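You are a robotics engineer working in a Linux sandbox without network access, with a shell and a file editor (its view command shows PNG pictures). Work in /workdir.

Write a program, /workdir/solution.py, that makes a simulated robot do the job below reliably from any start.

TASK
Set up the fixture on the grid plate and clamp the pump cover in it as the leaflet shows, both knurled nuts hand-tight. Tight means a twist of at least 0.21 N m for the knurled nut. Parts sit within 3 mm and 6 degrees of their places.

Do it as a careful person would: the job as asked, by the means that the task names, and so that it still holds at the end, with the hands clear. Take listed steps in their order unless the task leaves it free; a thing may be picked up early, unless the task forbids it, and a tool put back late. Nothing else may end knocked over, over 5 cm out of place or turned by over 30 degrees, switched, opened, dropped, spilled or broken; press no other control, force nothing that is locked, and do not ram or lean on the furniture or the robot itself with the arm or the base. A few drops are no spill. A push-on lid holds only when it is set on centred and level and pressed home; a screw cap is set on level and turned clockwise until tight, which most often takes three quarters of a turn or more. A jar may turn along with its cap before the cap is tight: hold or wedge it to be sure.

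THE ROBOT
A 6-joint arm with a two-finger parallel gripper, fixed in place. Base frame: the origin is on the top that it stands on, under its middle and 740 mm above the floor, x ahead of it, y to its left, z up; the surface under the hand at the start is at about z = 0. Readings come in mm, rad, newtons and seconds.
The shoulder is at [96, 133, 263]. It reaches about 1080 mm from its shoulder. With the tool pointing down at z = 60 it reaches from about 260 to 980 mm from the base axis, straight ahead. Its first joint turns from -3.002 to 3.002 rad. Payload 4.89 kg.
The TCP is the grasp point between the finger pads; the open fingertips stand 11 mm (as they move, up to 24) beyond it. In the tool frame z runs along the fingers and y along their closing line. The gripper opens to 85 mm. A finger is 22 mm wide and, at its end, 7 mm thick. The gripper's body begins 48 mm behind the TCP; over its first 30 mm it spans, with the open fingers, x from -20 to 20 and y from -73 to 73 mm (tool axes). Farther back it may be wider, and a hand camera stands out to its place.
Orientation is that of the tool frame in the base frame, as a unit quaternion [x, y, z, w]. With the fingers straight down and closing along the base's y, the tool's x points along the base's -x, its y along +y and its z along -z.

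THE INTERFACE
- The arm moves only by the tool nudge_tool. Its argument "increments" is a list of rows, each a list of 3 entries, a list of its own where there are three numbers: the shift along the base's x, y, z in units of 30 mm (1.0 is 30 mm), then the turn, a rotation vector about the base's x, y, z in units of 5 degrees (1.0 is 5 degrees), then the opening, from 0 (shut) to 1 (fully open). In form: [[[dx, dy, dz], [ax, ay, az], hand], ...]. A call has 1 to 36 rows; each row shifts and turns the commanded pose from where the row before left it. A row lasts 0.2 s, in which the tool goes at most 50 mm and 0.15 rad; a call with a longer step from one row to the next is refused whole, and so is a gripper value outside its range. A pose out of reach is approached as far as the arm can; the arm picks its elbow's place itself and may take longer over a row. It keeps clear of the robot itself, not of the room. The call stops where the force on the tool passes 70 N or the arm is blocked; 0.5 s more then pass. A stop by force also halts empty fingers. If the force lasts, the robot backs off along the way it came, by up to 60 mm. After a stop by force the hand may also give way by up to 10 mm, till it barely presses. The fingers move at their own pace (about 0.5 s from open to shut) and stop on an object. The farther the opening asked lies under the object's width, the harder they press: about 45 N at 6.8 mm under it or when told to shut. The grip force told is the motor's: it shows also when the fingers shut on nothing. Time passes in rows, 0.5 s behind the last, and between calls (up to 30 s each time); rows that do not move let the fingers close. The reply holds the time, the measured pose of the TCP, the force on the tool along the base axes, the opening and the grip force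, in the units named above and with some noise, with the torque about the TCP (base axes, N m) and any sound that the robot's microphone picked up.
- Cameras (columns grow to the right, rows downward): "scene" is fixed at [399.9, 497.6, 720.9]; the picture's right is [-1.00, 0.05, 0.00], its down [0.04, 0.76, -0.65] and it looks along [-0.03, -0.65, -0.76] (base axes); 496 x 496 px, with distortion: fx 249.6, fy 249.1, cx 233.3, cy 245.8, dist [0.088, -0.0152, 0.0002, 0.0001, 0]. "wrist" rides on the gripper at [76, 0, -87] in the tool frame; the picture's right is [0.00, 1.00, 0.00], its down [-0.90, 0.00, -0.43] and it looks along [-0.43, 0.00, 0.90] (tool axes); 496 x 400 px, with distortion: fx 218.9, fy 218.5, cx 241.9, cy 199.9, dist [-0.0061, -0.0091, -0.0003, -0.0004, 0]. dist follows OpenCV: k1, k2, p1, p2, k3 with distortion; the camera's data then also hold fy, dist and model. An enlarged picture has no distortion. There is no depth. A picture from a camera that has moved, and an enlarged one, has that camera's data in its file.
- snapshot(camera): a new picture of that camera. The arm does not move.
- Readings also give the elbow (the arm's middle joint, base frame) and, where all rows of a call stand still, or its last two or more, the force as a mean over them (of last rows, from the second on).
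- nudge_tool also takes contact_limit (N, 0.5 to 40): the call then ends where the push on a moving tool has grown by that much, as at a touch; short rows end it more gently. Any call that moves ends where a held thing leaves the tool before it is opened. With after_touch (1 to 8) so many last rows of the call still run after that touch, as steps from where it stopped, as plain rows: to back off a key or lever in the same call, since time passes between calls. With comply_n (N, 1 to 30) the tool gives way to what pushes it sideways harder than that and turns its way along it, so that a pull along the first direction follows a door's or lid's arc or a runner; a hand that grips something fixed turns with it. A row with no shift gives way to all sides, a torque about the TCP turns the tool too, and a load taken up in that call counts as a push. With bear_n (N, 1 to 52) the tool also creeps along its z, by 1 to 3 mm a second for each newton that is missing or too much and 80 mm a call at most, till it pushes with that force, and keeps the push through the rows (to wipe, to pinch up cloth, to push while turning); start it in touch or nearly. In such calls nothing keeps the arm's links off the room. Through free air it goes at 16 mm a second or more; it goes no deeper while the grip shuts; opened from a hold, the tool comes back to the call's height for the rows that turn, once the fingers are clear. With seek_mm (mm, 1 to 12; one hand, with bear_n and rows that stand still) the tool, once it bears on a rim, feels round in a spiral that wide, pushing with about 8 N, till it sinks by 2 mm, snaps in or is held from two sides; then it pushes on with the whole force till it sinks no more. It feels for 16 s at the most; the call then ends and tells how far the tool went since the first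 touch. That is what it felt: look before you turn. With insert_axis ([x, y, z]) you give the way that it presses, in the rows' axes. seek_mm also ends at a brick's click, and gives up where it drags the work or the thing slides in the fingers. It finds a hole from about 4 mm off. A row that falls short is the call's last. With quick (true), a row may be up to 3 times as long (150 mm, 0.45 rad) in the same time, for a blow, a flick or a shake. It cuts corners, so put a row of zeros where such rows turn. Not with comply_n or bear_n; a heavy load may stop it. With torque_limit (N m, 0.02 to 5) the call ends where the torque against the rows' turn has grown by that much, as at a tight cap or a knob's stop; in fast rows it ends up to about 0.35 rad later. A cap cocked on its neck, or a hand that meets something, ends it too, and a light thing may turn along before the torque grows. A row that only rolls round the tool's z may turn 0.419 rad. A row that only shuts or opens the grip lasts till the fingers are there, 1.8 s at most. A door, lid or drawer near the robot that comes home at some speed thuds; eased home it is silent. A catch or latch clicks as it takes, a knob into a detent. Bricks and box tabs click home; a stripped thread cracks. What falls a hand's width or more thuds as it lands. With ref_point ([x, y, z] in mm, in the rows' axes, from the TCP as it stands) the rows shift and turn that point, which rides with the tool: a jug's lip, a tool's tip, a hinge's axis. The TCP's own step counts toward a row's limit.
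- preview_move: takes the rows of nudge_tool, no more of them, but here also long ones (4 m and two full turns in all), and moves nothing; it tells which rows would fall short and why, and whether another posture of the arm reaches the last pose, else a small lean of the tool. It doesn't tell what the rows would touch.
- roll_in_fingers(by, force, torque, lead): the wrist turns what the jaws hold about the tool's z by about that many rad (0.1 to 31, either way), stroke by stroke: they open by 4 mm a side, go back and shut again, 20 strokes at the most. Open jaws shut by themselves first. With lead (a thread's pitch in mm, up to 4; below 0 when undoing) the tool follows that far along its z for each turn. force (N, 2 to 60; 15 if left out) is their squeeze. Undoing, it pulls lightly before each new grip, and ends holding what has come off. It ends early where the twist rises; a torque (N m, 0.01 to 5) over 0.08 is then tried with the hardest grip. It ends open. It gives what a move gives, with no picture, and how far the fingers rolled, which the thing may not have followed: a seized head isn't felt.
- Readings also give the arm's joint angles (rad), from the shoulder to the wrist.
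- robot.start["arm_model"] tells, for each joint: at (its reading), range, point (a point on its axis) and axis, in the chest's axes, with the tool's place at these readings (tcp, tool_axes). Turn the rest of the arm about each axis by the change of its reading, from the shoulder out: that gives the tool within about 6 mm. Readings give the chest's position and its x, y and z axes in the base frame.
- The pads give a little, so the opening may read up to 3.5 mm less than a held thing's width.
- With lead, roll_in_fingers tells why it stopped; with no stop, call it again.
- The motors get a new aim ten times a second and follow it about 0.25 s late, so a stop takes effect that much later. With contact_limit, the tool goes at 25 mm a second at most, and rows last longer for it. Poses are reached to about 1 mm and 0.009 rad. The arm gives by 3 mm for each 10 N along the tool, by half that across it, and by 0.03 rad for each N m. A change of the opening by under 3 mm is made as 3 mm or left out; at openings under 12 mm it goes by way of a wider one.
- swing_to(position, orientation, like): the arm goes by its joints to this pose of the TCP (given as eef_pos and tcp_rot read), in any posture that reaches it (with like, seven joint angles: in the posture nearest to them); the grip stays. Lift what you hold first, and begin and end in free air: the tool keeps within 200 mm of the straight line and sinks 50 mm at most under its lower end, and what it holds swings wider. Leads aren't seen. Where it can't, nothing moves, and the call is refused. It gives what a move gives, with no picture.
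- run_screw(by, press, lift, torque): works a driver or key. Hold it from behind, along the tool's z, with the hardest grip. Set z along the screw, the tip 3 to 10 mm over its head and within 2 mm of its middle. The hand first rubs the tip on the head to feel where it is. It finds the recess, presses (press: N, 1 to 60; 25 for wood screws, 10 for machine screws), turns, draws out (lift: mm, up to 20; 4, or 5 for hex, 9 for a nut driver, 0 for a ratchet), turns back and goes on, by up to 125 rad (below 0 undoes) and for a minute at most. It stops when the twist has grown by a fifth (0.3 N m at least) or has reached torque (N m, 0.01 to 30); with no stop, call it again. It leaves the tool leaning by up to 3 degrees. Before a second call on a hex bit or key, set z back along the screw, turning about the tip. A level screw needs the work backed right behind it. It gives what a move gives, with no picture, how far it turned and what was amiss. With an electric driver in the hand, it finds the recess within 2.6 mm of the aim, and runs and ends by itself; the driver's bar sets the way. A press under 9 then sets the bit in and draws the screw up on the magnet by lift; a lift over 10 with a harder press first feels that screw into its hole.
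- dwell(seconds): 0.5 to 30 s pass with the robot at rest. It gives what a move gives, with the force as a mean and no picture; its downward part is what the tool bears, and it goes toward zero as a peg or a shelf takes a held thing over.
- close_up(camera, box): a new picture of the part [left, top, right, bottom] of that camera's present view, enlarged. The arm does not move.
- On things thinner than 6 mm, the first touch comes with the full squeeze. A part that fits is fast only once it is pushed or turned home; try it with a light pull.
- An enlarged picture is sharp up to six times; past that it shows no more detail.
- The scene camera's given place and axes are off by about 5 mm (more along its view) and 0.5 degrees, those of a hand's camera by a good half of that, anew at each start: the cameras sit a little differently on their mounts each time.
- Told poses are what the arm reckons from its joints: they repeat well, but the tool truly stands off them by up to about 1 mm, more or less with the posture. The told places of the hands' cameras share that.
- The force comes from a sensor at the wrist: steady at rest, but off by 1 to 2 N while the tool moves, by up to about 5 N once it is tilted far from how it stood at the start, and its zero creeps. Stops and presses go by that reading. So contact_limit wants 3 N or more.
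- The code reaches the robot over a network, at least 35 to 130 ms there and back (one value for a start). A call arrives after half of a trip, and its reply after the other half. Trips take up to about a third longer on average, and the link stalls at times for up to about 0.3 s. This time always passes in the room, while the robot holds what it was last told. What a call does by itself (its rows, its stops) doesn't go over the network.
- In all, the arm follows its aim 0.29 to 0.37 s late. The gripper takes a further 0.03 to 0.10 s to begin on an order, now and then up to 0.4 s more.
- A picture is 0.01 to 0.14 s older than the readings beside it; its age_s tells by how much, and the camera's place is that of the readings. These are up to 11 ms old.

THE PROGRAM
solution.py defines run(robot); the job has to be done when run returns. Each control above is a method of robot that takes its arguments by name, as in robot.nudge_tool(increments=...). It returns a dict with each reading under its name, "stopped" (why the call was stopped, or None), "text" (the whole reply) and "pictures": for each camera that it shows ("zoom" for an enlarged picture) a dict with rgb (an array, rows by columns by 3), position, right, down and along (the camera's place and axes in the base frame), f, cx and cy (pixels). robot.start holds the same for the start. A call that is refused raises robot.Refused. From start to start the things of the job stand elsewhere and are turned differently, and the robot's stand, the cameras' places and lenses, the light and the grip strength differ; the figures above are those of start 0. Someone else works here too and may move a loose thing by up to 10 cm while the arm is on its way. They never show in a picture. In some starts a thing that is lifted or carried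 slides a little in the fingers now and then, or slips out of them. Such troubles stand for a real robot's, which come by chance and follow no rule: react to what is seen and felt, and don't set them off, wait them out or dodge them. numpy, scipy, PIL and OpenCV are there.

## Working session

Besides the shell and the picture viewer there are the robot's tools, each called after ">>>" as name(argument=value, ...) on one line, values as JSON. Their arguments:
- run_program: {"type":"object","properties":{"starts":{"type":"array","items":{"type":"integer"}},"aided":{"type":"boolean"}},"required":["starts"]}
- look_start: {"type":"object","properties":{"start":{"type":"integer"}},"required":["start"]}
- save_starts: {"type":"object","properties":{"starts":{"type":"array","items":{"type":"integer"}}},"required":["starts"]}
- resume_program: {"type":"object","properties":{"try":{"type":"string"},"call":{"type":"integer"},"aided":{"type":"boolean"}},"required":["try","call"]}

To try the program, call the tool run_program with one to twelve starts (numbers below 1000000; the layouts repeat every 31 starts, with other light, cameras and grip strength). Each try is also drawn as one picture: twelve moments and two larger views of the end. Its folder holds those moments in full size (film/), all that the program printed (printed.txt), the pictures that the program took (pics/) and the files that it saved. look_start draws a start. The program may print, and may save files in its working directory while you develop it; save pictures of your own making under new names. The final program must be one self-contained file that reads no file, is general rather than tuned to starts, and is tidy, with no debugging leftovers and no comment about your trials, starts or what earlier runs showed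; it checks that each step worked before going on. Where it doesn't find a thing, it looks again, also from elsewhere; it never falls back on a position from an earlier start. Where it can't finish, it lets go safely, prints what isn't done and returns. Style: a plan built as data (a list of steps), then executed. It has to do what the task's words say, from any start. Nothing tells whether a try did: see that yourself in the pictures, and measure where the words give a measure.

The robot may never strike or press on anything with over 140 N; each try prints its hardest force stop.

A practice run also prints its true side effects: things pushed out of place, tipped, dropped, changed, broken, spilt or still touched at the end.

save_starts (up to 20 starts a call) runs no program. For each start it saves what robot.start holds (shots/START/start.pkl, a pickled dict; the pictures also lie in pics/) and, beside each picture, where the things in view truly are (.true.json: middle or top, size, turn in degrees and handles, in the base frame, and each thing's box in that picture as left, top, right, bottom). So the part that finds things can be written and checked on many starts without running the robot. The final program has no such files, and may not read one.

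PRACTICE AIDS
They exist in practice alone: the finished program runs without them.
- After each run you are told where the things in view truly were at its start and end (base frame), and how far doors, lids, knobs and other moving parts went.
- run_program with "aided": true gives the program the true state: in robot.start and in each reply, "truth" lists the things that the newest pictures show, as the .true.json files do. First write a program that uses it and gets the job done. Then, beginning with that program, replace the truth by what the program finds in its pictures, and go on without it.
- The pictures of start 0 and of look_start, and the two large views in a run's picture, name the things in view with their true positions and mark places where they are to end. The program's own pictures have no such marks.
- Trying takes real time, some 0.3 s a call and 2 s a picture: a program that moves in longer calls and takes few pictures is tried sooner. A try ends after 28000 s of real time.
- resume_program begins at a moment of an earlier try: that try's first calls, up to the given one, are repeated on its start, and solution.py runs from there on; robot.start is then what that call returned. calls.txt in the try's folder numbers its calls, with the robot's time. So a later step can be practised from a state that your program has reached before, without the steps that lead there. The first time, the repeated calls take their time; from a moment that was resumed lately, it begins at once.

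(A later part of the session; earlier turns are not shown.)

```bash
cd /workdir && cat src/50_job.py
```

```text
# ---------------------------------------------------------------- looking

SEEN = 0.5  # the agreement from which a part counts as seen


class Scout:
    """Takes the hand from place to place, and finds things with its camera."""

    def __init__(self, arm):
        self.arm, self.eye, self.cell = arm, Eye(arm), None
        self.stations, self.views = [], []

    def bearing(self, point):
        return np.arctan2(*(point - self.arm.base)[1::-1])

    def route(self, goal, opening, load=None):
        """Poses from above the tool to above goal, if need be by way of the plate; or none."""
        arm, room, hub = self.arm, Room(self.arm, self.cell), self.cell.plate[:3, 3] + 220 * UP
        for stops in ([arm.at, goal], [arm.at, hand_pose(hub, self.bearing(hub)), goal]):
            legs = [room.way(a, b, opening, load) for a, b in zip(stops, stops[1:])]
            if all(legs) and arm.allows(sum(legs, []) + [goal]):
                return sum(legs, [])
        return []

    def travel(self, goal, opening=None, load=None):
        """Up, across and down to goal. Tells whether there was a way."""
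        arm = self.arm
        poses = self.route(goal, max(opening or 0, arm.opening), load)
        if poses:
            if poses[0][2, 3] > arm.at[2, 3] + 1:
                arm.go(poses[0], stride=15 if load else 40)
            arm.follow(poses[1:], opening)
            if poses[-1][2, 3] > goal[2, 3] + 1:
                arm.go(goal, stride=20)
        return bool(poses)

    def view(self, points, margin, yaw, distance, slant):
        """A view of the points from about that side, distance and slant."""
        room, middle = Room(self.arm, self.cell), np.atleast_2d(points).mean(0)
        options = product((0, 0.25, 0.6), within(165, 15) * DEG, within(40, 10) * DEG)
        tools = (self.eye.stand(middle, yaw + turn, distance * (1 + farther), slant * DEG, lean)
                 for farther, turn, lean in sorted(options, key=lambda o: np.abs(o) @ (2, 1, 2)))
        free = (tool for tool in tools if room.gap(tool, FULL_OPENING, under=20) > 20
                and abs(self.arm.posture(tool).roll) < 2.7)
        for tool in islice(free, 0, 60, 5):
            if self.travel(tool, FULL_OPENING):
                return self.eye.look(points, margin)
        raise Trouble("there is no place to look from")

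    def pair(self, points, margin, distance, slant):
        """Two views of the points from different sides."""
        bearing = self.bearing(np.atleast_2d(points).mean(0))
        side = 1 if wrap(yaw_of(self.arm.at) + np.pi - bearing) > 0 else -1
        return [self.view(points, margin, bearing + turn * DEG, distance, slant)
                for turn in (55 * side, -55 * side)]

    # -- the workplace

    def explore(self):
        """Find the plate, the leaflet and the parts, and fit the camera to the plate."""
        self.cell = cell = Cell(self.find_plate())
        self.lay_out_stations()
        for reach in (500, 800):
            self.survey(reach)
            leaflet, share = Ground(self.views, cell.plate).leaflet()
            if DEBUG: say('leaflet', pp(leaflet), share)
            if share > 0.75:
                break
        else:
            raise Trouble("the leaflet was not found")
        cell.leaflet = carry(leaflet, LEAFLET)
        self.measure_plate()
        self.identify(self.views, fallen=False)
        if cell.missing():
            self.survey(800)
            self.identify(self.views, fallen=False)
        cell.ground = Ground(self.views, cell.plate)
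        cell.furnish()

    def find_plate(self):
        arm, eye = self.arm, self.eye
        arm.go(shifted(arm.at, UP * max(400 - arm.at[2, 3], 1)), FULL_OPENING)
        for bearing in np.radians([-15, -65, 35, -115, 85]):
            tool = eye.stand(carry(upright(arm.base * (1, 1, 0), bearing), (440, 0, 0)), bearing, 500)
            if not arm.allows(arm.path(tool)):
                continue
            arm.go(tool)
            plate, share = find_grid(eye.shoot((0, 0), (eye.size[0], CLEAR_ROWS)), PLATE_THICK)
            if share > 0.3:
                arm.go(eye.stand(plate[:3, 3], self.bearing(plate[:3, 3]), 420, 3 * DEG))
                view = eye.look(plate[:3, 3], 200)
                plate, share = find_grid(view, PLATE_THICK)
                if DEBUG: say('grid', share, pp(plate))
                if share > 0.6:
                    eye.take_table_colour(view, plate)
                    return plate
        raise Trouble("the grid plate was not found")

    def lay_out_stations(self):
        """Places to survey, to and fro on arcs round the robot."""
        base, ahead = np.r_[self.arm.base[:2], self.cell.table], self.bearing(self.cell.plate[:3, 3])
        self.stations = [carry(upright(base, ahead + side * turn), (radius, 0, 0))
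                         for radius, side in ((330, 1), (590, -1), (850, 1))
                         for turn in within(1.7, 270 / (radius + 60))]
        self.views = []

    def survey(self, reach):
        """Add views of the stations that are left within that reach of the plate."""
        distances = apart(np.reshape(self.stations, (-1, 3)), self.cell.plate[:3, 3])
        for station in [s for s, distance in zip(self.stations, distances) if distance < reach]:
            with suppress(Trouble):
                self.views.append(self.view(station, 195, self.bearing(station), 440, 3))
        self.stations = [s for s, distance in zip(self.stations, distances) if distance >= reach]

    def measure_plate(self):
        """Feel the plate's height, fit it and the camera to views, and find its labelled side."""
        arm, cell, plate = self.arm, self.cell, self.cell.plate
        ahead = self.bearing(plate[:3, 3])
        views, marks = [], {}
        for yaw in sorted(yaw_of(plate) + np.arange(4) * np.pi / 2, key=lambda y: wrap(y - ahead)):
            views.append(self.view(carry(plate, GRID), 12, yaw, 250, 8))
            side = -round(np.sin(yaw - yaw_of(plate)))
            if side:
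                face = lattice([-70, 70], [65 * side, 30 * side], [-20, 0])
                marks[side] = self.view(carry(plate, face), 12, yaw, 290, 34)
        touch = hand_pose(carry(plate, (20, 20, fingertip(0))), ahead)
        if not self.travel(shifted(touch, 40 * UP), 1):
            raise Trouble("there is no free way to the plate")
        arm.go(shifted(touch, 12 * UP), 0)
        if arm.go(shifted(touch, -10 * UP), stride=1.5, contact_limit=5):
            raise Trouble("the plate's top was not felt")
        top = arm.at[2, 3] - fingertip(0)
        arm.go(shifted(touch, 60 * UP))
        plate, share = self.eye.calibrate(views + list(marks.values()), plate, top)
        lettering = {side: view.detail(carry(plate, lattice(within(45, 0.4), [65 * side],
                                                            within(4, 0.4) - 11)).reshape(-1, 21, 3))
                     for side, view in marks.items()}
        if DEBUG: say('calibrated', pp(plate), share, pp(self.eye.correction)); say('label', np.array([lettering[1], lettering[-1]]) * 100)
        if share < 0.7 or max(lettering.values()) < 2 * min(lettering.values()):
            raise Trouble("the plate's holes or its label could not be made out")
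        cell.plate = plate @ upright((0, 0, 0), np.pi * (lettering[1] > lettering[-1]))

    # -- the parts

    def identify(self, views, fallen, spots=None):
        """Take in the missing parts that the views show, at the spots or where their colour is."""
        cell, inspected = self.cell, []
        while missing := cell.missing():
            sightings = []
            for name in missing:
                tilts = (0, *KINDS[name].rests) if fallen else (0,)
                for spot in cell.blobs(views, name) if spots is None else spots:
                    score, at = cell.examine(views, name, spot, tilts)
                    if score > SEEN:
                        sightings.append((score, Thing(name, at)))
            for score, thing in sorted(sightings, key=first, reverse=True):
                if (thing.name not in cell.missing() or not cell.is_free(thing) or len(inspected) > 5
                        or any(apart(thing.middle, spot) < 8 for spot in inspected)):
                    continue
                doubtful = fallen or score < 0.75 or any(
                    other.name != thing.name and rival > score - 0.15
                    and apart(other.middle, thing.middle) < 12 for rival, other in sightings)
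                if DEBUG: say('sighting', thing.name, score, thing.middle, tilt_of(thing.at) / DEG, bool(doubtful))
                if doubtful:
                    inspected.append(thing.middle)
                    thing = self.inspect(thing)
                if thing:
                    cell.things.append(thing)
                    if DEBUG: tell(self.eye, thing)
            if cell.missing() == missing:
                break

    def inspect(self, sighted):
        """The missing part that two close views show where one was sighted, if any."""
        cell, spot, fits = self.cell, sighted.middle, []
        views = self.pair(spot, 25 + np.ptp(sighted.shape.cloud, axis=0).max() / 2, 200, 22)
        names = [name for name in cell.missing() if KINDS[name].colour == sighted.kind.colour]
        for leaning in (False, True):
            for name in names:
                slants = (10, 22) if KINDS[name].repeat else range(18, 170, 18)
                tilts = slants if leaning else (0, *KINDS[name].rests)
                fits.append((*cell.examine(views, name, spot, tilts, 14), name))
            score, at, name = max(fits, key=first)
            if not 0.35 < score < 0.75:
                break
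        if DEBUG: say('  inspect', views[0].index, [(n, round(float(s), 2), round(tilt_of(a) / DEG)) for s, a, n in fits])
        return Thing(name, at) if score > SEEN and cell.is_free(Thing(name, at)) else None

    def search(self, lead):
        """Look for the missing parts round the lead, then on the plate, then everywhere."""
        cell = self.cell
        self.identify(self.pair(np.r_[lead[:2], cell.table], 170, 380, 10), fallen=True)
        if cell.missing():
            views = self.pair(carry(cell.plate, GRID), 45, 300, 12)
            self.identify(views, fallen=True)
            spots = carry(cell.plate, lattice(within(160, 40), within(60, 30), [10]))
            self.identify(views, True, spots)
        if cell.missing():
            self.lay_out_stations()
        for reach in (500, 800):
            if cell.missing():
                self.survey(reach)
                self.identify(self.views, fallen=True)

    def locate(self, thing, views=None, reach=7):
        """How well the thing shows at about its place, and its pose, from where the hand is."""
        views = views or [self.eye.look(thing.cloud, reach + 3)]
        lying = np.sin(tilt_of(thing.at)) > 0.2
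        turns = within(8, 4) * DEG if thing.kind.repeat or lying else [0]
        guesses = [turned(thing.at, turn * UP, thing.middle) for turn in turns]
        score, at = seek(views, thing.kind, guesses, lattice(*2 * [within(reach, 0.5)], [0]),
                         (2, 2, 0.2, 0.003, 0.003, 0.05))
        if DEBUG: say('locate', thing.name, views[0].index, score, at[:3, 3] - thing.at[:3, 3]); tell(self.eye, Thing(thing.name, at))
        return score, at


# ---------------------------------------------------------------- handling

NUT_START = 7.5  # how far over its seat a nut stands before it is turned


class Load(Thing):
    """A part in the fingers; held is its pose in the tool's frame."""

    def __init__(self, thing, width, view):
        super().__init__(thing.name, thing.at)
        self.width = width
        self.held = inverse(view.tool) @ thing.at
        self.score, self.shown = self._fit(view, [self.held], 1)

    def _fit(self, view, guesses, reach):
        axes = view.tool[:3, :3]
        shifts = lattice(within(2 * reach, 0.5), within(1, 0.5), within(reach, 0.5)) @ axes.T
        spread = (2, 0.5, 2, 0.02, 0.06, 0.04 if self.kind.repeat else 0.02)
        score, at = seek([view], self.kind, [view.tool @ held for held in guesses], shifts, spread, axes)
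        return score, inverse(view.tool) @ at

    def follow(self, view):
        """Find how the part has slid in the fingers since the last view, if it has."""
        score, shown = view.agreement(self.kind, view.tool @ self.shown), self.shown
        if score < self.score - 0.08:
            grip = (fingertip(self.width) - 6) * UP
            guesses = [shifted(turned(shown @ upright((0, 0, 0), spin), (0, pitch, 0), grip), sag * UP)
                       for sag in (0, 8, 16) for pitch in within(16, 8) * DEG
                       for spin in (within(12, 4) * DEG if self.kind.repeat else [0])]
            fits = [(score + 0.05, shown), self._fit(view, [shown], 2), self._fit(view, guesses, 4)]
            score, shown = max(fits, key=lambda fit: fit[0] - 0.004 * np.linalg.norm(fit[1] - fits[0][1]))
        if DEBUG: say('in hand', view.index, score, 'was', self.score, carry(shown, self.shape.middle) - carry(self.shown, self.shape.middle), np.degrees(rotvec(shown @ inverse(self.shown))))
        if score < 0.8 * SEEN:
            raise Trouble(f"the {self.name} can't be made out in the fingers")
        self.held, self.shown = shown @ inverse(self.shown) @ self.held, shown
        if DEBUG: tell(view.eye, Thing(self.name, view.tool @ self.held))

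    @property
    def is_straight(self):
        return -self.held[2, 2] > np.cos(3 * DEG) and apart(carry(self.held, self.shape.middle), UP) < 2


class Job:
    """Carries out the plan's steps, and keeps track of those that are done."""

    def __init__(self, robot):
        self.arm = Arm(robot)
        self.scout = Scout(self.arm)
        self.done, self.load, self.lead, self.refused = {}, None, None, []

    @property
    def cell(self):
        return self.scout.cell

    def work(self):
        self.scout.explore()
        self.lead = self.cell.plate[:3, 3]
        for _ in range(ATTEMPTS):
            step = next((step for step in PLAN if step not in self.done), None)
            if self.arm.state["time"] > TIME_ALLOWED or step is None and self.review():
                break
            if step:
                try:
                    self.attempt(step)
                except Trouble as trouble:
                    print(f"{step.kind}: {trouble}")
                    if DEBUG: say('TROUBLE', trouble)
                    self.let_go()
                    self.review()

    def attempt(self, step):
        """Take one part as far towards the step's seat as one grasp can."""
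        if DEBUG: say('=====', step.kind, step.seat, self.arm.state['time'])
        if self.cell.missing():
            self.scout.search(self.lead)
        seat = self.seat(step)
        things = sorted((thing for thing in self.cell.things
                         if thing.name == step.kind and thing not in self.done.values()),
                        key=lambda thing: apart(thing.middle, seat.place))
        if not things:
            raise Trouble("it was not found")
        if step.action == "fit" and self.is_seated(things[0], seat):
            self.done[step] = things[0]
            return
        grasp = self.choose(step, things)
        self.lead = grasp.thing.middle
        if not self.approach(grasp):
            return
        self.grip(grasp)
        if not grasp.goal.is_seat:
            self.set_down([grasp.goal])
            return
        at = self.insert(step, seat)
        if step.action == "screw":
            self.tighten(at)
        thing = self.release(at)
        score, thing.at = self.scout.locate(thing)
        if score < 0.8 * SEEN or not self.is_seated(thing, seat):
            raise Trouble("it is not seen in its seat")
        self.cell.things.append(thing)
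        self.done[step], self.refused = thing, []

    # -- choices

    def seat(self, step):
        repeat = KINDS[step.kind].repeat
        yaws = np.arange(0, 2 * np.pi, repeat) if repeat else ROUND
        return Goal(carry(self.cell.plate, step.seat), yaw_of(self.cell.plate) + step.yaw + yaws, 0, True)

    @staticmethod
    def is_seated(thing, seat, above=2.0):
        """Whether the thing stands on the seat's axis, at most that far above it."""
        askew = np.abs(wrap(seat.yaws - yaw_of(thing.at))).min() * bool(thing.kind.repeat)
        return (apart(thing.at[:3, 3], seat.place) < 2.5 and thing.at[2, 3] < seat.place[2] + above
                and max(tilt_of(thing.at), askew) < 4 * DEG)

    def clearings(self, near, tilts):
        """Goals on free parts of the table; a lying part is to lie across the arm's way."""
        spots = list(self.cell.ground.clearings(self.cell.things, self.arm.base, near))
        for tilt, spot in product(tilts, spots):
            across = self.scout.bearing(spot) + np.pi / 2 + np.add.outer((0, np.pi), within(0.3, 0.3))
            yield Goal(spot, across.ravel() if 45 < tilt < 135 else ROUND, tilt * DEG, False)

    def choose(self, step, things):
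        """A grasp that takes one of the things to its seat, or else makes it easier to take."""
        kind, seat = KINDS[step.kind], self.seat(step)
        is_post = step.seat[2] < 0
        rooms = [Room(self.arm, self.cell, thing) for thing in things]
        for thing, room in zip(things, rooms):
            if tilt_of(thing.at) < (135 if is_post else 45) * DEG:
                if grasp := room.grasp(thing, kind.grips, seat, step.action == "screw", self.refused):
                    return grasp
        for thing, room in zip(things, rooms):
            tilt = tilt_of(thing.at) / DEG
            tilts = [rest for rest in (kind.rests[1:] if is_post else (0, 55, *kind.rests[1:]))
                     if tilt - 135 < rest < tilt + 30]
            for goal in self.clearings(thing.middle, tilts):
                grips = kind.grips + (kind.spare if 45 < tilt < 135 else [])
                if grasp := room.grasp(thing, grips, goal, False, self.refused):
                    return grasp
        self.refused = []
        self.cell.things.remove(things[0])
        self.lead = things[0].middle
        raise Trouble("there is no way to take hold of it")

    # -- moves

    def backed_off(self, tool, thing):
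        """The tool's pose drawn back till the fingertips are clear of the thing."""
        local = carry(inverse(tool), thing.cloud)
        nearest = local[np.abs(local[:, 0]) < 25, 2].min()
        return tool @ pose((nearest - fingertip(0) - 12) * UP)

    def approach(self, grasp):
        """Bring the hand over the thing. Tells whether that stands where it was last seen."""
        thing = grasp.thing
        if DEBUG: say('grasp', thing.name, grasp.merit, 'lean', 180 - tilt_of(thing.at @ grasp.hold) / DEG, 'tip', carry(grasp.hold, fingertip(grasp.width) * UP), 'open', grasp.opening, grasp.goal.place, grasp.goal.tilt / DEG)
        if not self.scout.travel(self.backed_off(thing.at @ grasp.hold, thing), grasp.opening):
            self.refused.append(thing.at @ grasp.hold)
            return False
        for _ in range(3):
            score, at = self.scout.locate(thing)
            if score < SEEN:
                break
            moved, thing.at = apart(at[:3, 3], thing.at[:3, 3]), at
            if moved < 2:
                return True
            self.arm.go(self.backed_off(at @ grasp.hold, thing))
        self.cell.things.remove(thing)
        return False

    def grip(self, grasp):
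        arm, thing = self.arm, grasp.thing
        tool = thing.at @ grasp.hold
        arm.aim(self.backed_off(tool, thing), 1.0)
        self.cell.things.remove(thing)
        if not arm.go(tool, stride=5, contact_limit=6):
            if np.linalg.norm(arm.at[:3, 3] - tool[:3, 3]) > 4:
                self.refused.append(tool)
                raise Trouble("the fingers met something on their way to it")
            arm.go(shifted(arm.at, UP))
        arm.still(2, 0)
        view = self.scout.eye.look(thing.cloud, 8)
        score, thing.at = self.scout.locate(thing, [view], 4)
        if abs(arm.opening - grasp.width + 1) > 3 or score < 0.8 * SEEN:
            raise Trouble("the fingers did not close on it")
        self.load = Load(thing, grasp.width, view)

    def bring(self, goals, height):
        """Carry the load to that height over the first goal that suits it; gives its pose there."""
        arm, load = self.arm, self.load
        for goal in goals:
            at = Room(arm, self.cell).placing(load.kind, inverse(load.held), load.width, goal, arm.at)[1]
            if at is not None and self.scout.travel(shifted(at @ inverse(load.held), height * UP),
                                                    load=load):
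                return at
        raise Trouble("there is no room to put it down as it is held")

    def see_load(self):
        load = self.load
        load.follow(self.scout.eye.look(carry(self.arm.at @ load.held, load.shape.cloud), 12))

    def insert(self, step, seat):
        """Lower the load into its seat, feeling for it if need be; gives its pose there."""
        arm, load, kind = self.arm, self.load, self.load.kind
        load.at = arm.at @ load.held
        entered = self.is_seated(load, seat, kind.entry)
        at = shifted(load.at, (seat.place - load.at[:3, 3]) * UP)
        for _ in range(3):
            if not entered:
                if apart(arm.at[:3, 3], seat.place) > 45 or load.at[2, 3] < seat.place[2] + kind.entry:
                    at = self.bring([seat], kind.entry + 10)
                self.see_load()
                if step.action == "screw" and not load.is_straight:
                    raise Trouble("it has slid askew in the fingers")
                arm.aim(shifted(at @ inverse(load.held), (kind.entry + 3) * UP), 0.5)
            tool = at @ inverse(load.held)
            end = NUT_START if step.action == "screw" else max(shortfall(kind, inverse(load.held), load.width) - 1.5, 0)
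            if arm.at[2, 3] > tool[2, 3] + end - 1:
                arm.go(shifted(tool, (end - 2 * (end in (0, NUT_START))) * UP), stride=2, contact_limit=8)
            if arm.at[2, 3] > tool[2, 3] + end + 1.5:
                arm.still(2, bear_n=12, seek_mm=4, insert_axis=[0, 0, -1])
            if DEBUG: say('depth', (arm.at - tool)[:3, 3], 'end', end)
            if arm.at[2, 3] < tool[2, 3] + end + 1.5:
                return at
            entered = False
            arm.go(shifted(arm.at, (tool[2, 3] + kind.entry + 10 - arm.at[2, 3]) * UP), stride=8)
            load.at = arm.at @ load.held
        raise Trouble("it does not go into its seat")

    def tighten(self, at):
        """Run the nut down till the twist asked for is reached."""
        arm, load, self.load = self.arm, self.load, None
        for _ in range(5):
            stopped = arm.call("roll_in_fingers", by=31, force=20, torque=TIGHT,
                               lead=THREAD_PITCH)["stopped"]
            left = (arm.at @ load.held)[2, 3] - at[2, 3]
            if DEBUG: say('left', left)
            if stopped or left < -3:
                break
        if "torque asked" not in (stopped or "") or left > 2:
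            arm.call("roll_in_fingers", by=-2, force=30, lead=-THREAD_PITCH)
            raise Trouble("it did not run down tight")
        self.load = load

    def set_down(self, goals):
        """Put the load on the table."""
        at = self.bring(goals, 20)
        self.arm.go(shifted(at @ inverse(self.load.held), -8 * UP), stride=2.5, contact_limit=5)
        self.cell.things.append(self.release(self.cell.settled(self.load.kind, at)))

    def release(self, at):
        """Open the fingers and draw them back from the load, which has that pose."""
        thing, opening = Thing(self.load.name, at), self.load.width + 8
        self.load, self.lead = None, at[:3, 3]
        self.arm.still(1, opening)
        self.arm.go(self.backed_off(self.arm.at, thing), stride=10)
        return thing

    def let_go(self):
        """After a trouble: put down what is still held, and lift the hand clear."""
        arm, load = self.arm, self.load
        self.lead = arm.at[:3, 3]
        if load and arm.opening > 4:
            try:
                self.set_down(self.clearings(self.lead, load.kind.rests))
            except Trouble:
                if self.load and arm.opening > 4:
                    arm.go(shifted(arm.at, (self.cell.table - arm.at[2, 3]) * UP), stride=4, contact_limit=5)
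                self.lead = arm.at[:3, 3]
        self.load = None
        if arm.grip < arm.opening or arm.opening < 4:
            arm.still(1, arm.opening + 8)
        if arm.at[2, 3] < 150:
            arm.go(shifted(arm.at @ pose(-25 * UP), 25 * UP), stride=10)

    def review(self):
        """Check the fitted parts that lie open to view. Tells whether all are in their seats."""
        uncovered = [step for step, thing in self.done.items() if not any(
            other.middle[2] > thing.middle[2] and apart(other.cloud, thing.middle).min() < 8
            for other in self.done.values())]
        bearing = self.scout.bearing(self.cell.plate[:3, 3])
        for turn in (0, 1.2, -1.2):
            if uncovered:
                points = np.concatenate([self.done[step].cloud for step in uncovered])
                box = lattice(*zip(points.min(0), points.max(0)))
                view = self.scout.view(box, 12, bearing + turn, 260, 10)
                for step in uncovered[:]:
                    score, at = self.scout.locate(self.done[step], [view], 4)
                    if score > SEEN and self.is_seated(Thing(step.kind, at), self.seat(step)):
                        uncovered.remove(step)
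        for step in uncovered:
            print(f"{step.kind}: it has left its seat")
            self.cell.things.remove(self.done.pop(step))
        return not uncovered


def run(robot):
    job = Job(robot)
    try:
        job.work()
    except Trouble as trouble:
        print(f"Stopped: {trouble}")
    try:
        if job.cell:
            job.let_go()
    except Trouble as trouble:
        print(f"The hand could not be lifted clear: {trouble}")
    for step in PLAN:
        if step not in job.done:
            print(f"Not done: {step.action} the {step.kind} at {step.seat[:2]}")
    if len(job.done) == len(PLAN):
        print("The fixture is set up and the cover is clamped.")
```

```bash
cd /workdir && cat src/45_cell.py src/48_room.py
```

```text
# ---------------------------------------------------------------- what stands where

def attitudes(kind, tilt):
    """The turns, a step apart, that a part can have at that tilt in degrees."""
    if not kind.repeat:
        return [tipped((0, 0, 0), yaw, tilt * DEG) for yaw in (ROUND if tilt % 180 else [0])]
    sides = np.arange(4 if tilt else 1) * np.pi / 2
    return [tipped((0, 0, 0), yaw + side, tilt * DEG) @ upright((0, 0, 0), -side)
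            for yaw in np.arange(0, kind.repeat, (10 if tilt else 5) * DEG) for side in sides]


class Cell:
    """What is known of the workplace."""

    def __init__(self, plate):
        self.plate = plate
        self.ground = None
        self.leaflet = np.zeros((0, 3))
        self.furniture = np.zeros((0, 3))
        self.things = []

    @property
    def table(self):
        return self.plate[2, 3] - PLATE_THICK

    def plate_clouds(self):
        clouds = [PLATE.cloud, PLATE_TABS.cloud] + [STUD.cloud + stud for stud in STUDS]
        return [carry(self.plate, cloud) for cloud in clouds]

    def obstacles(self, but=None):
        """Points on all that stands on the table, the leaflet apart."""
        return np.concatenate([self.furniture, *self.plate_clouds()]
                              + [thing.cloud for thing in self.things if thing is not but])

    def furnish(self):
        """Take in the rack, and the pegs under the washers with their strip."""
        pegs = [np.r_[thing.at[:2, 3], self.table] for thing in self.things
                if thing.at[2, 3] > self.table + PEG_SHOULDER / 2]
        clouds = [self.ground.blocks(self.things)] + [PEG.cloud + peg for peg in pegs]
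        if len(pegs) == 2:
            strip = upright(np.mean(pegs, 0), np.arctan2(*(pegs[1] - pegs[0])[1::-1]))
            clouds.append(carry(strip, STRIP.cloud))
        self.furniture = np.concatenate(clouds)

    def missing(self):
        return Counter(step.kind for step in PLAN) - Counter(thing.name for thing in self.things)

    def blobs(self, views, name):
        """Places where the views show an unexplained patch like such a part."""
        kind, spots = KINDS[name], []
        known = [self.leaflet] + [t.cloud for t in self.things if t.kind.colour == kind.colour]
        known += self.plate_clouds() if kind.colour == "grey" else []
        for view in views:
            for spot in view.blobs(kind, self.table + 14, known):
                if all(apart(spot, other) > 14 for other in spots):
                    spots.append(spot)
        return spots

    def examine(self, views, name, spot, tilts, reach=20):
        """The agreement and the pose of such a part within reach of the spot.

        tilts: those to start from, in degrees; with only one, it is taken to stand as laid out.
        """
        kind, fallen = KINDS[name], len(tilts) > 1
        views = [view for view in views
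                 if view.shows(spot + lattice([-12, 12], [-12, 12], [0, 20])).mean() > 0.7]
        views = sorted(views, key=lambda view: apart(view.camera[:3, 3], spot))[:3]
        if not views:
            return 0.0, upright(spot)
        rise = PEG_SHOULDER if name == "thick washer" else 0
        if fallen:
            obstacles = self.obstacles()
            below = obstacles[apart(obstacles, spot) < reach + np.ptp(kind.shape.cloud[:, 0]) / 2]
            rise = max(rise, below[:, 2].max(initial=0) - self.table)
        guesses = []
        for level in np.arange(0, rise + 1, 25) + min(rise / 2, 12):
            guesses += [kind.shape.resting(turn, np.r_[spot[:2], self.table + level])
                        for tilt in set(tilts) for turn in attitudes(kind, tilt)]
        shifts = lattice(within(reach), within(reach), within(min(rise / 2, 12), 1.75))
        sway = 0.2 if fallen else 0.004
        spread = (2, 2, 2 if rise or fallen else 0.3, sway, sway, 0.1)
        score, at = seek(views, kind, guesses, shifts, spread, density=1.5)
        return score, self.settled(kind, at)

    def settled(self, kind, at):
        """The pose, put exactly on the table, a peg or the plate if it nearly lies so."""
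        if not kind.repeat:
            at = tipped(at[:3, 3], np.arctan2(at[1, 2], at[0, 2]), tilt_of(at))
        tilt = min(np.radians(kind.rests), key=lambda rest: abs(rest - tilt_of(at)))
        middle, yaw = carry(at, kind.shape.middle), np.arctan2(-at[0, 1], at[1, 1])
        for level in (0, PEG_SHOULDER, PLATE_THICK):
            flat = kind.shape.resting(tipped(middle, yaw, tilt),
                                      np.r_[middle[:2], self.table + level])
            if (abs(tilt - tilt_of(at)) < 7 * DEG
                    and abs(carry(flat, kind.shape.middle)[2] - middle[2]) < 2.5):
                return flat
        return at

    def is_free(self, thing):
        """Whether the thing would stand clear of the plate and of the other parts."""
        core = carry(thing.at, thing.shape.core)
        if PLATE.contains(carry(inverse(self.plate), core)).mean() > 0.4:
            return False
        others = [(other.shape, other.at) for other in self.things if other is not thing]
        others += [(STUD, self.plate @ pose(stud)) for stud in STUDS]
        return not any(shape.contains(carry(inverse(at), core)).mean() > 0.1
                       or thing.shape.contains(carry(inverse(thing.at) @ at, shape.core)).mean() > 0.1
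                       for shape, at in others)


# ---------------------------------------------------------------- holds and ways

MOST_LEAN = 56 * DEG

# Where a part is to go: into its seat, or else down on the table at that tilt.
Goal = namedtuple("Goal", "place yaws tilt is_seat")
# hold: the tool's pose in the part's frame; the fingers close from opening to width.
Grasp = namedtuple("Grasp", "merit thing hold opening width goal")


def bite(shape, grip, turn, floors):
    """The hold with that turn that takes most of the part between the fingers, and how much.

    floors: the planes (normal, level) of the part's frame that the fingertips stay above.
    """
    axes, offsets = turn[:3, :3], lattice(within(12), [0], within(12, 0.4))
    tips = grip.contact.mean(0) + offsets @ axes.T
    allowed = np.all([tips @ normal - np.abs(normal @ axes) @ (11, grip.width / 2 + 12, 0) > level
                      for normal, level in floors], 0)
    wider = shape.cloud[np.abs((shape.cloud - tips[0]) @ axes[:, 1]) > grip.width / 2 + 0.7]
    local = (wider - tips[:, None]) @ axes
    allowed &= ~((np.abs(local[..., 0]) < 12.5) & (local[..., 2] < 1.5)).any(1)
    local = (grip.contact - tips[:, None]) @ axes
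    depth = np.minimum(-local[..., 2] / 6, (10 - np.abs(local[..., 0])) / 2)
    length = 0.5 * np.clip(depth, 0, 1).sum(1) * allowed
    best = np.argmax(np.minimum(length, 22) - 0.1 * np.abs(offsets[:, 0]) - 0.05 * offsets[:, 2]
                     - 9 * ~allowed)
    return pose(tips[best]) @ turn @ pose(-fingertip(grip.width) * UP), length[best]


def floor_of(kind, up):
    """The plane on which a part lies when that direction of its frame points up."""
    return (UP, kind.floor) if up[2] > 0.99 else (up, (kind.shape.cloud @ up).min() + 1.5)


def laid(hold, tilt):
    """A round part's turn that has that tilt, and the hand that holds it as high as can be."""
    x, y, _ = hold[:3, 2] + 0.01 * hold[:3, 0]
    return tipped((0, 0, 0), 0, tilt) @ upright((0, 0, 0), -np.arctan2(y, x) * bool(tilt))


def shortfall(kind, hold, width):
    """How far the fingertips reach under the part's floor."""
    return kind.floor - carry(hold, hand_corners(width)[:16])[:, 2].min()


def comfort(gap):
    """What a gap round the hand is worth: the first mm count most."""
    return 5 * np.sqrt(min(gap, 10)) if gap > 0 else -np.inf


class Room:
    """The room that the arm has among the things, one of them left out."""

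    def __init__(self, arm, cell, but=None):
        self.arm, self.cell = arm, cell
        self.points = cell.obstacles(but)
        self.tree = KDTree(self.points[:, :2])

    def gap(self, tool, opening, load=None, under=1.0):
        """The least gap round the arm and its load, not counting what is that far under them."""
        posture = self.arm.posture(tool)
        if posture is None:
            return -np.inf
        heights = carry(tool, hand_corners(opening))[:, 2] - self.cell.table
        solids, lowest = [(tool, hand_boxes(opening))], heights.min()
        if load:
            solids.append((tool @ load.held, load.shape.box))
            lowest = min(lowest, carry(tool @ load.held, load.shape.cloud)[:, 2].min() - self.cell.table)
        near = self.points[self.tree.query_ball_point(tool[:2, 3], 190)]
        near = near[near[:, 2] > self.cell.table + lowest - under]
        leaflet = self.cell.leaflet
        gaps = [heights[48:].min() - 6, lowest if lowest < under - 1 else np.inf]
        for at, boxes in solids:
            gaps += [box_gap(carry(inverse(at), near), boxes),
                     box_gap(carry(inverse(at), leaflet), boxes) - 10]
        for start, end, radius in posture.rods:
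            low = min(start[2], end[2]) - radius - self.cell.table
            gaps += [low - 15, rod_gap(leaflet, start, end, radius) - 10]
            if low < 100:
                gaps.append(rod_gap(self.points, start, end, radius) - 10)
        return min(gaps)

    def way(self, start, goal, opening, load):
        """Poses from above start to above goal, as low as a safe gap allows; none if it can't.

        The empty hand keeps above the height of the parts; a load is carried low and slowly.
        """
        stride, margin, least = (20, 12, 0) if load else (40, 14, 105)
        poses, lifts = self.arm.path(goal, start, stride), []
        for tool in poses:
            low = max(self.cell.table + least - tool[2, 3], 0)
            lifts.append(next((lift for lift in np.arange(low, 300, 6) if self.gap(
                shifted(tool, lift * UP), opening, load, margin + 1) > margin), None))
            if lifts[-1] is None:
                return []
        steps = np.abs(np.subtract.outer(*2 * [np.arange(len(poses))]))
        lifts = (np.array(lifts) - 0.7 * stride * np.maximum(steps - 1, 0)).max(1)
        return [shifted(tool, lift * UP) for tool, lift in zip(poses, lifts)]

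    def placing(self, kind, hold, width, goal, near):
        """The merit of the best pose at the goal for a part held so, and that pose.

        near: a pose of the tool from which the wrist should not have to turn far.
        """
        roll, options, best = self.arm.posture(near), [], (-np.inf, None)
        above = goal.is_seat * max(shortfall(kind, hold, width), 0) * UP
        for yaw in goal.yaws:
            at = upright(goal.place, yaw) @ laid(hold, goal.tilt)
            at = at if goal.is_seat else kind.shape.resting(at, goal.place)
            tool = shifted(at @ hold, above)
            posture = self.arm.posture(tool)
            if posture and -tool[2, 2] > np.cos(MOST_LEAN + 10 * DEG):
                cost = (0.3 * abs(posture.roll - (roll.roll if roll else 0))
                        + 3 * max(abs(posture.roll) - 2, 0))
                options.append((cost, at, tool))
        for cost, at, tool in sorted(options, key=first):
            if comfort(10) - cost > best[0] and self.arm.posture(shifted(tool, 90 * UP)):
                best = max(best, (comfort(self.gap(tool, width + 8)) - cost, at), key=first)
        return best

    def grasp(self, thing, grips, goal, straight, refused):
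        """The best grasp that takes the thing to the goal, if any; straight: along its axis."""
        kind, up = thing.kind, thing.at[2, :3]
        options, best = [], (-np.inf, None)
        for rank, grip in enumerate(grips):
            for turn in grip.turns:
                if -up @ turn[:3, 2] > np.cos(MOST_LEAN) and not (straight and turn[2, 2] > -0.999):
                    up_at_goal = laid(turn, goal.tilt)[2, :3]
                    leans = np.arccos(np.clip(-turn[:3, 2] @ np.c_[up, up_at_goal], -1, 1))
                    if leans.max() < MOST_LEAN:
                        options.append(((14 * leans + 8 * leans ** 2).sum() + rank, grip, turn,
                                        up_at_goal))
        for cost, grip, turn, up_at_goal in sorted(options, key=first):
            if 2 * comfort(10) + min(0.35 * len(grip.contact), 8) - cost < best[0] + 1:
                continue
            floors = [floor_of(kind, up), floor_of(kind, up_at_goal)]
            if goal.is_seat and up[2] < 0.7:
                floors[1] = (UP, kind.floor - 6)
            hold, length = bite(kind.shape, grip, turn, floors)
            tool = thing.at @ hold
            if (length < 1.5 or not self.arm.posture(shifted(tool, 90 * UP))
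                    or any(np.abs(tool - other)[:3].dot((10, 10, 10, 0.2)).max() < 4
                           for other in refused)):
                continue
            gap = self.gap(tool, grip.width + 6)
            merit = comfort(gap) + min(length, 8) - cost
            if merit + comfort(10) > best[0]:
                merit += self.placing(kind, hold, grip.width, goal, tool)[0]
                merit -= 0.4 * abs(self.arm.posture(tool).roll)
                opening = grip.width + np.clip(gap + 4, 6, 14)
                best = max(best, (merit, Grasp(merit, thing, hold, opening, grip.width, goal)),
                           key=first)
        return best[1]
```

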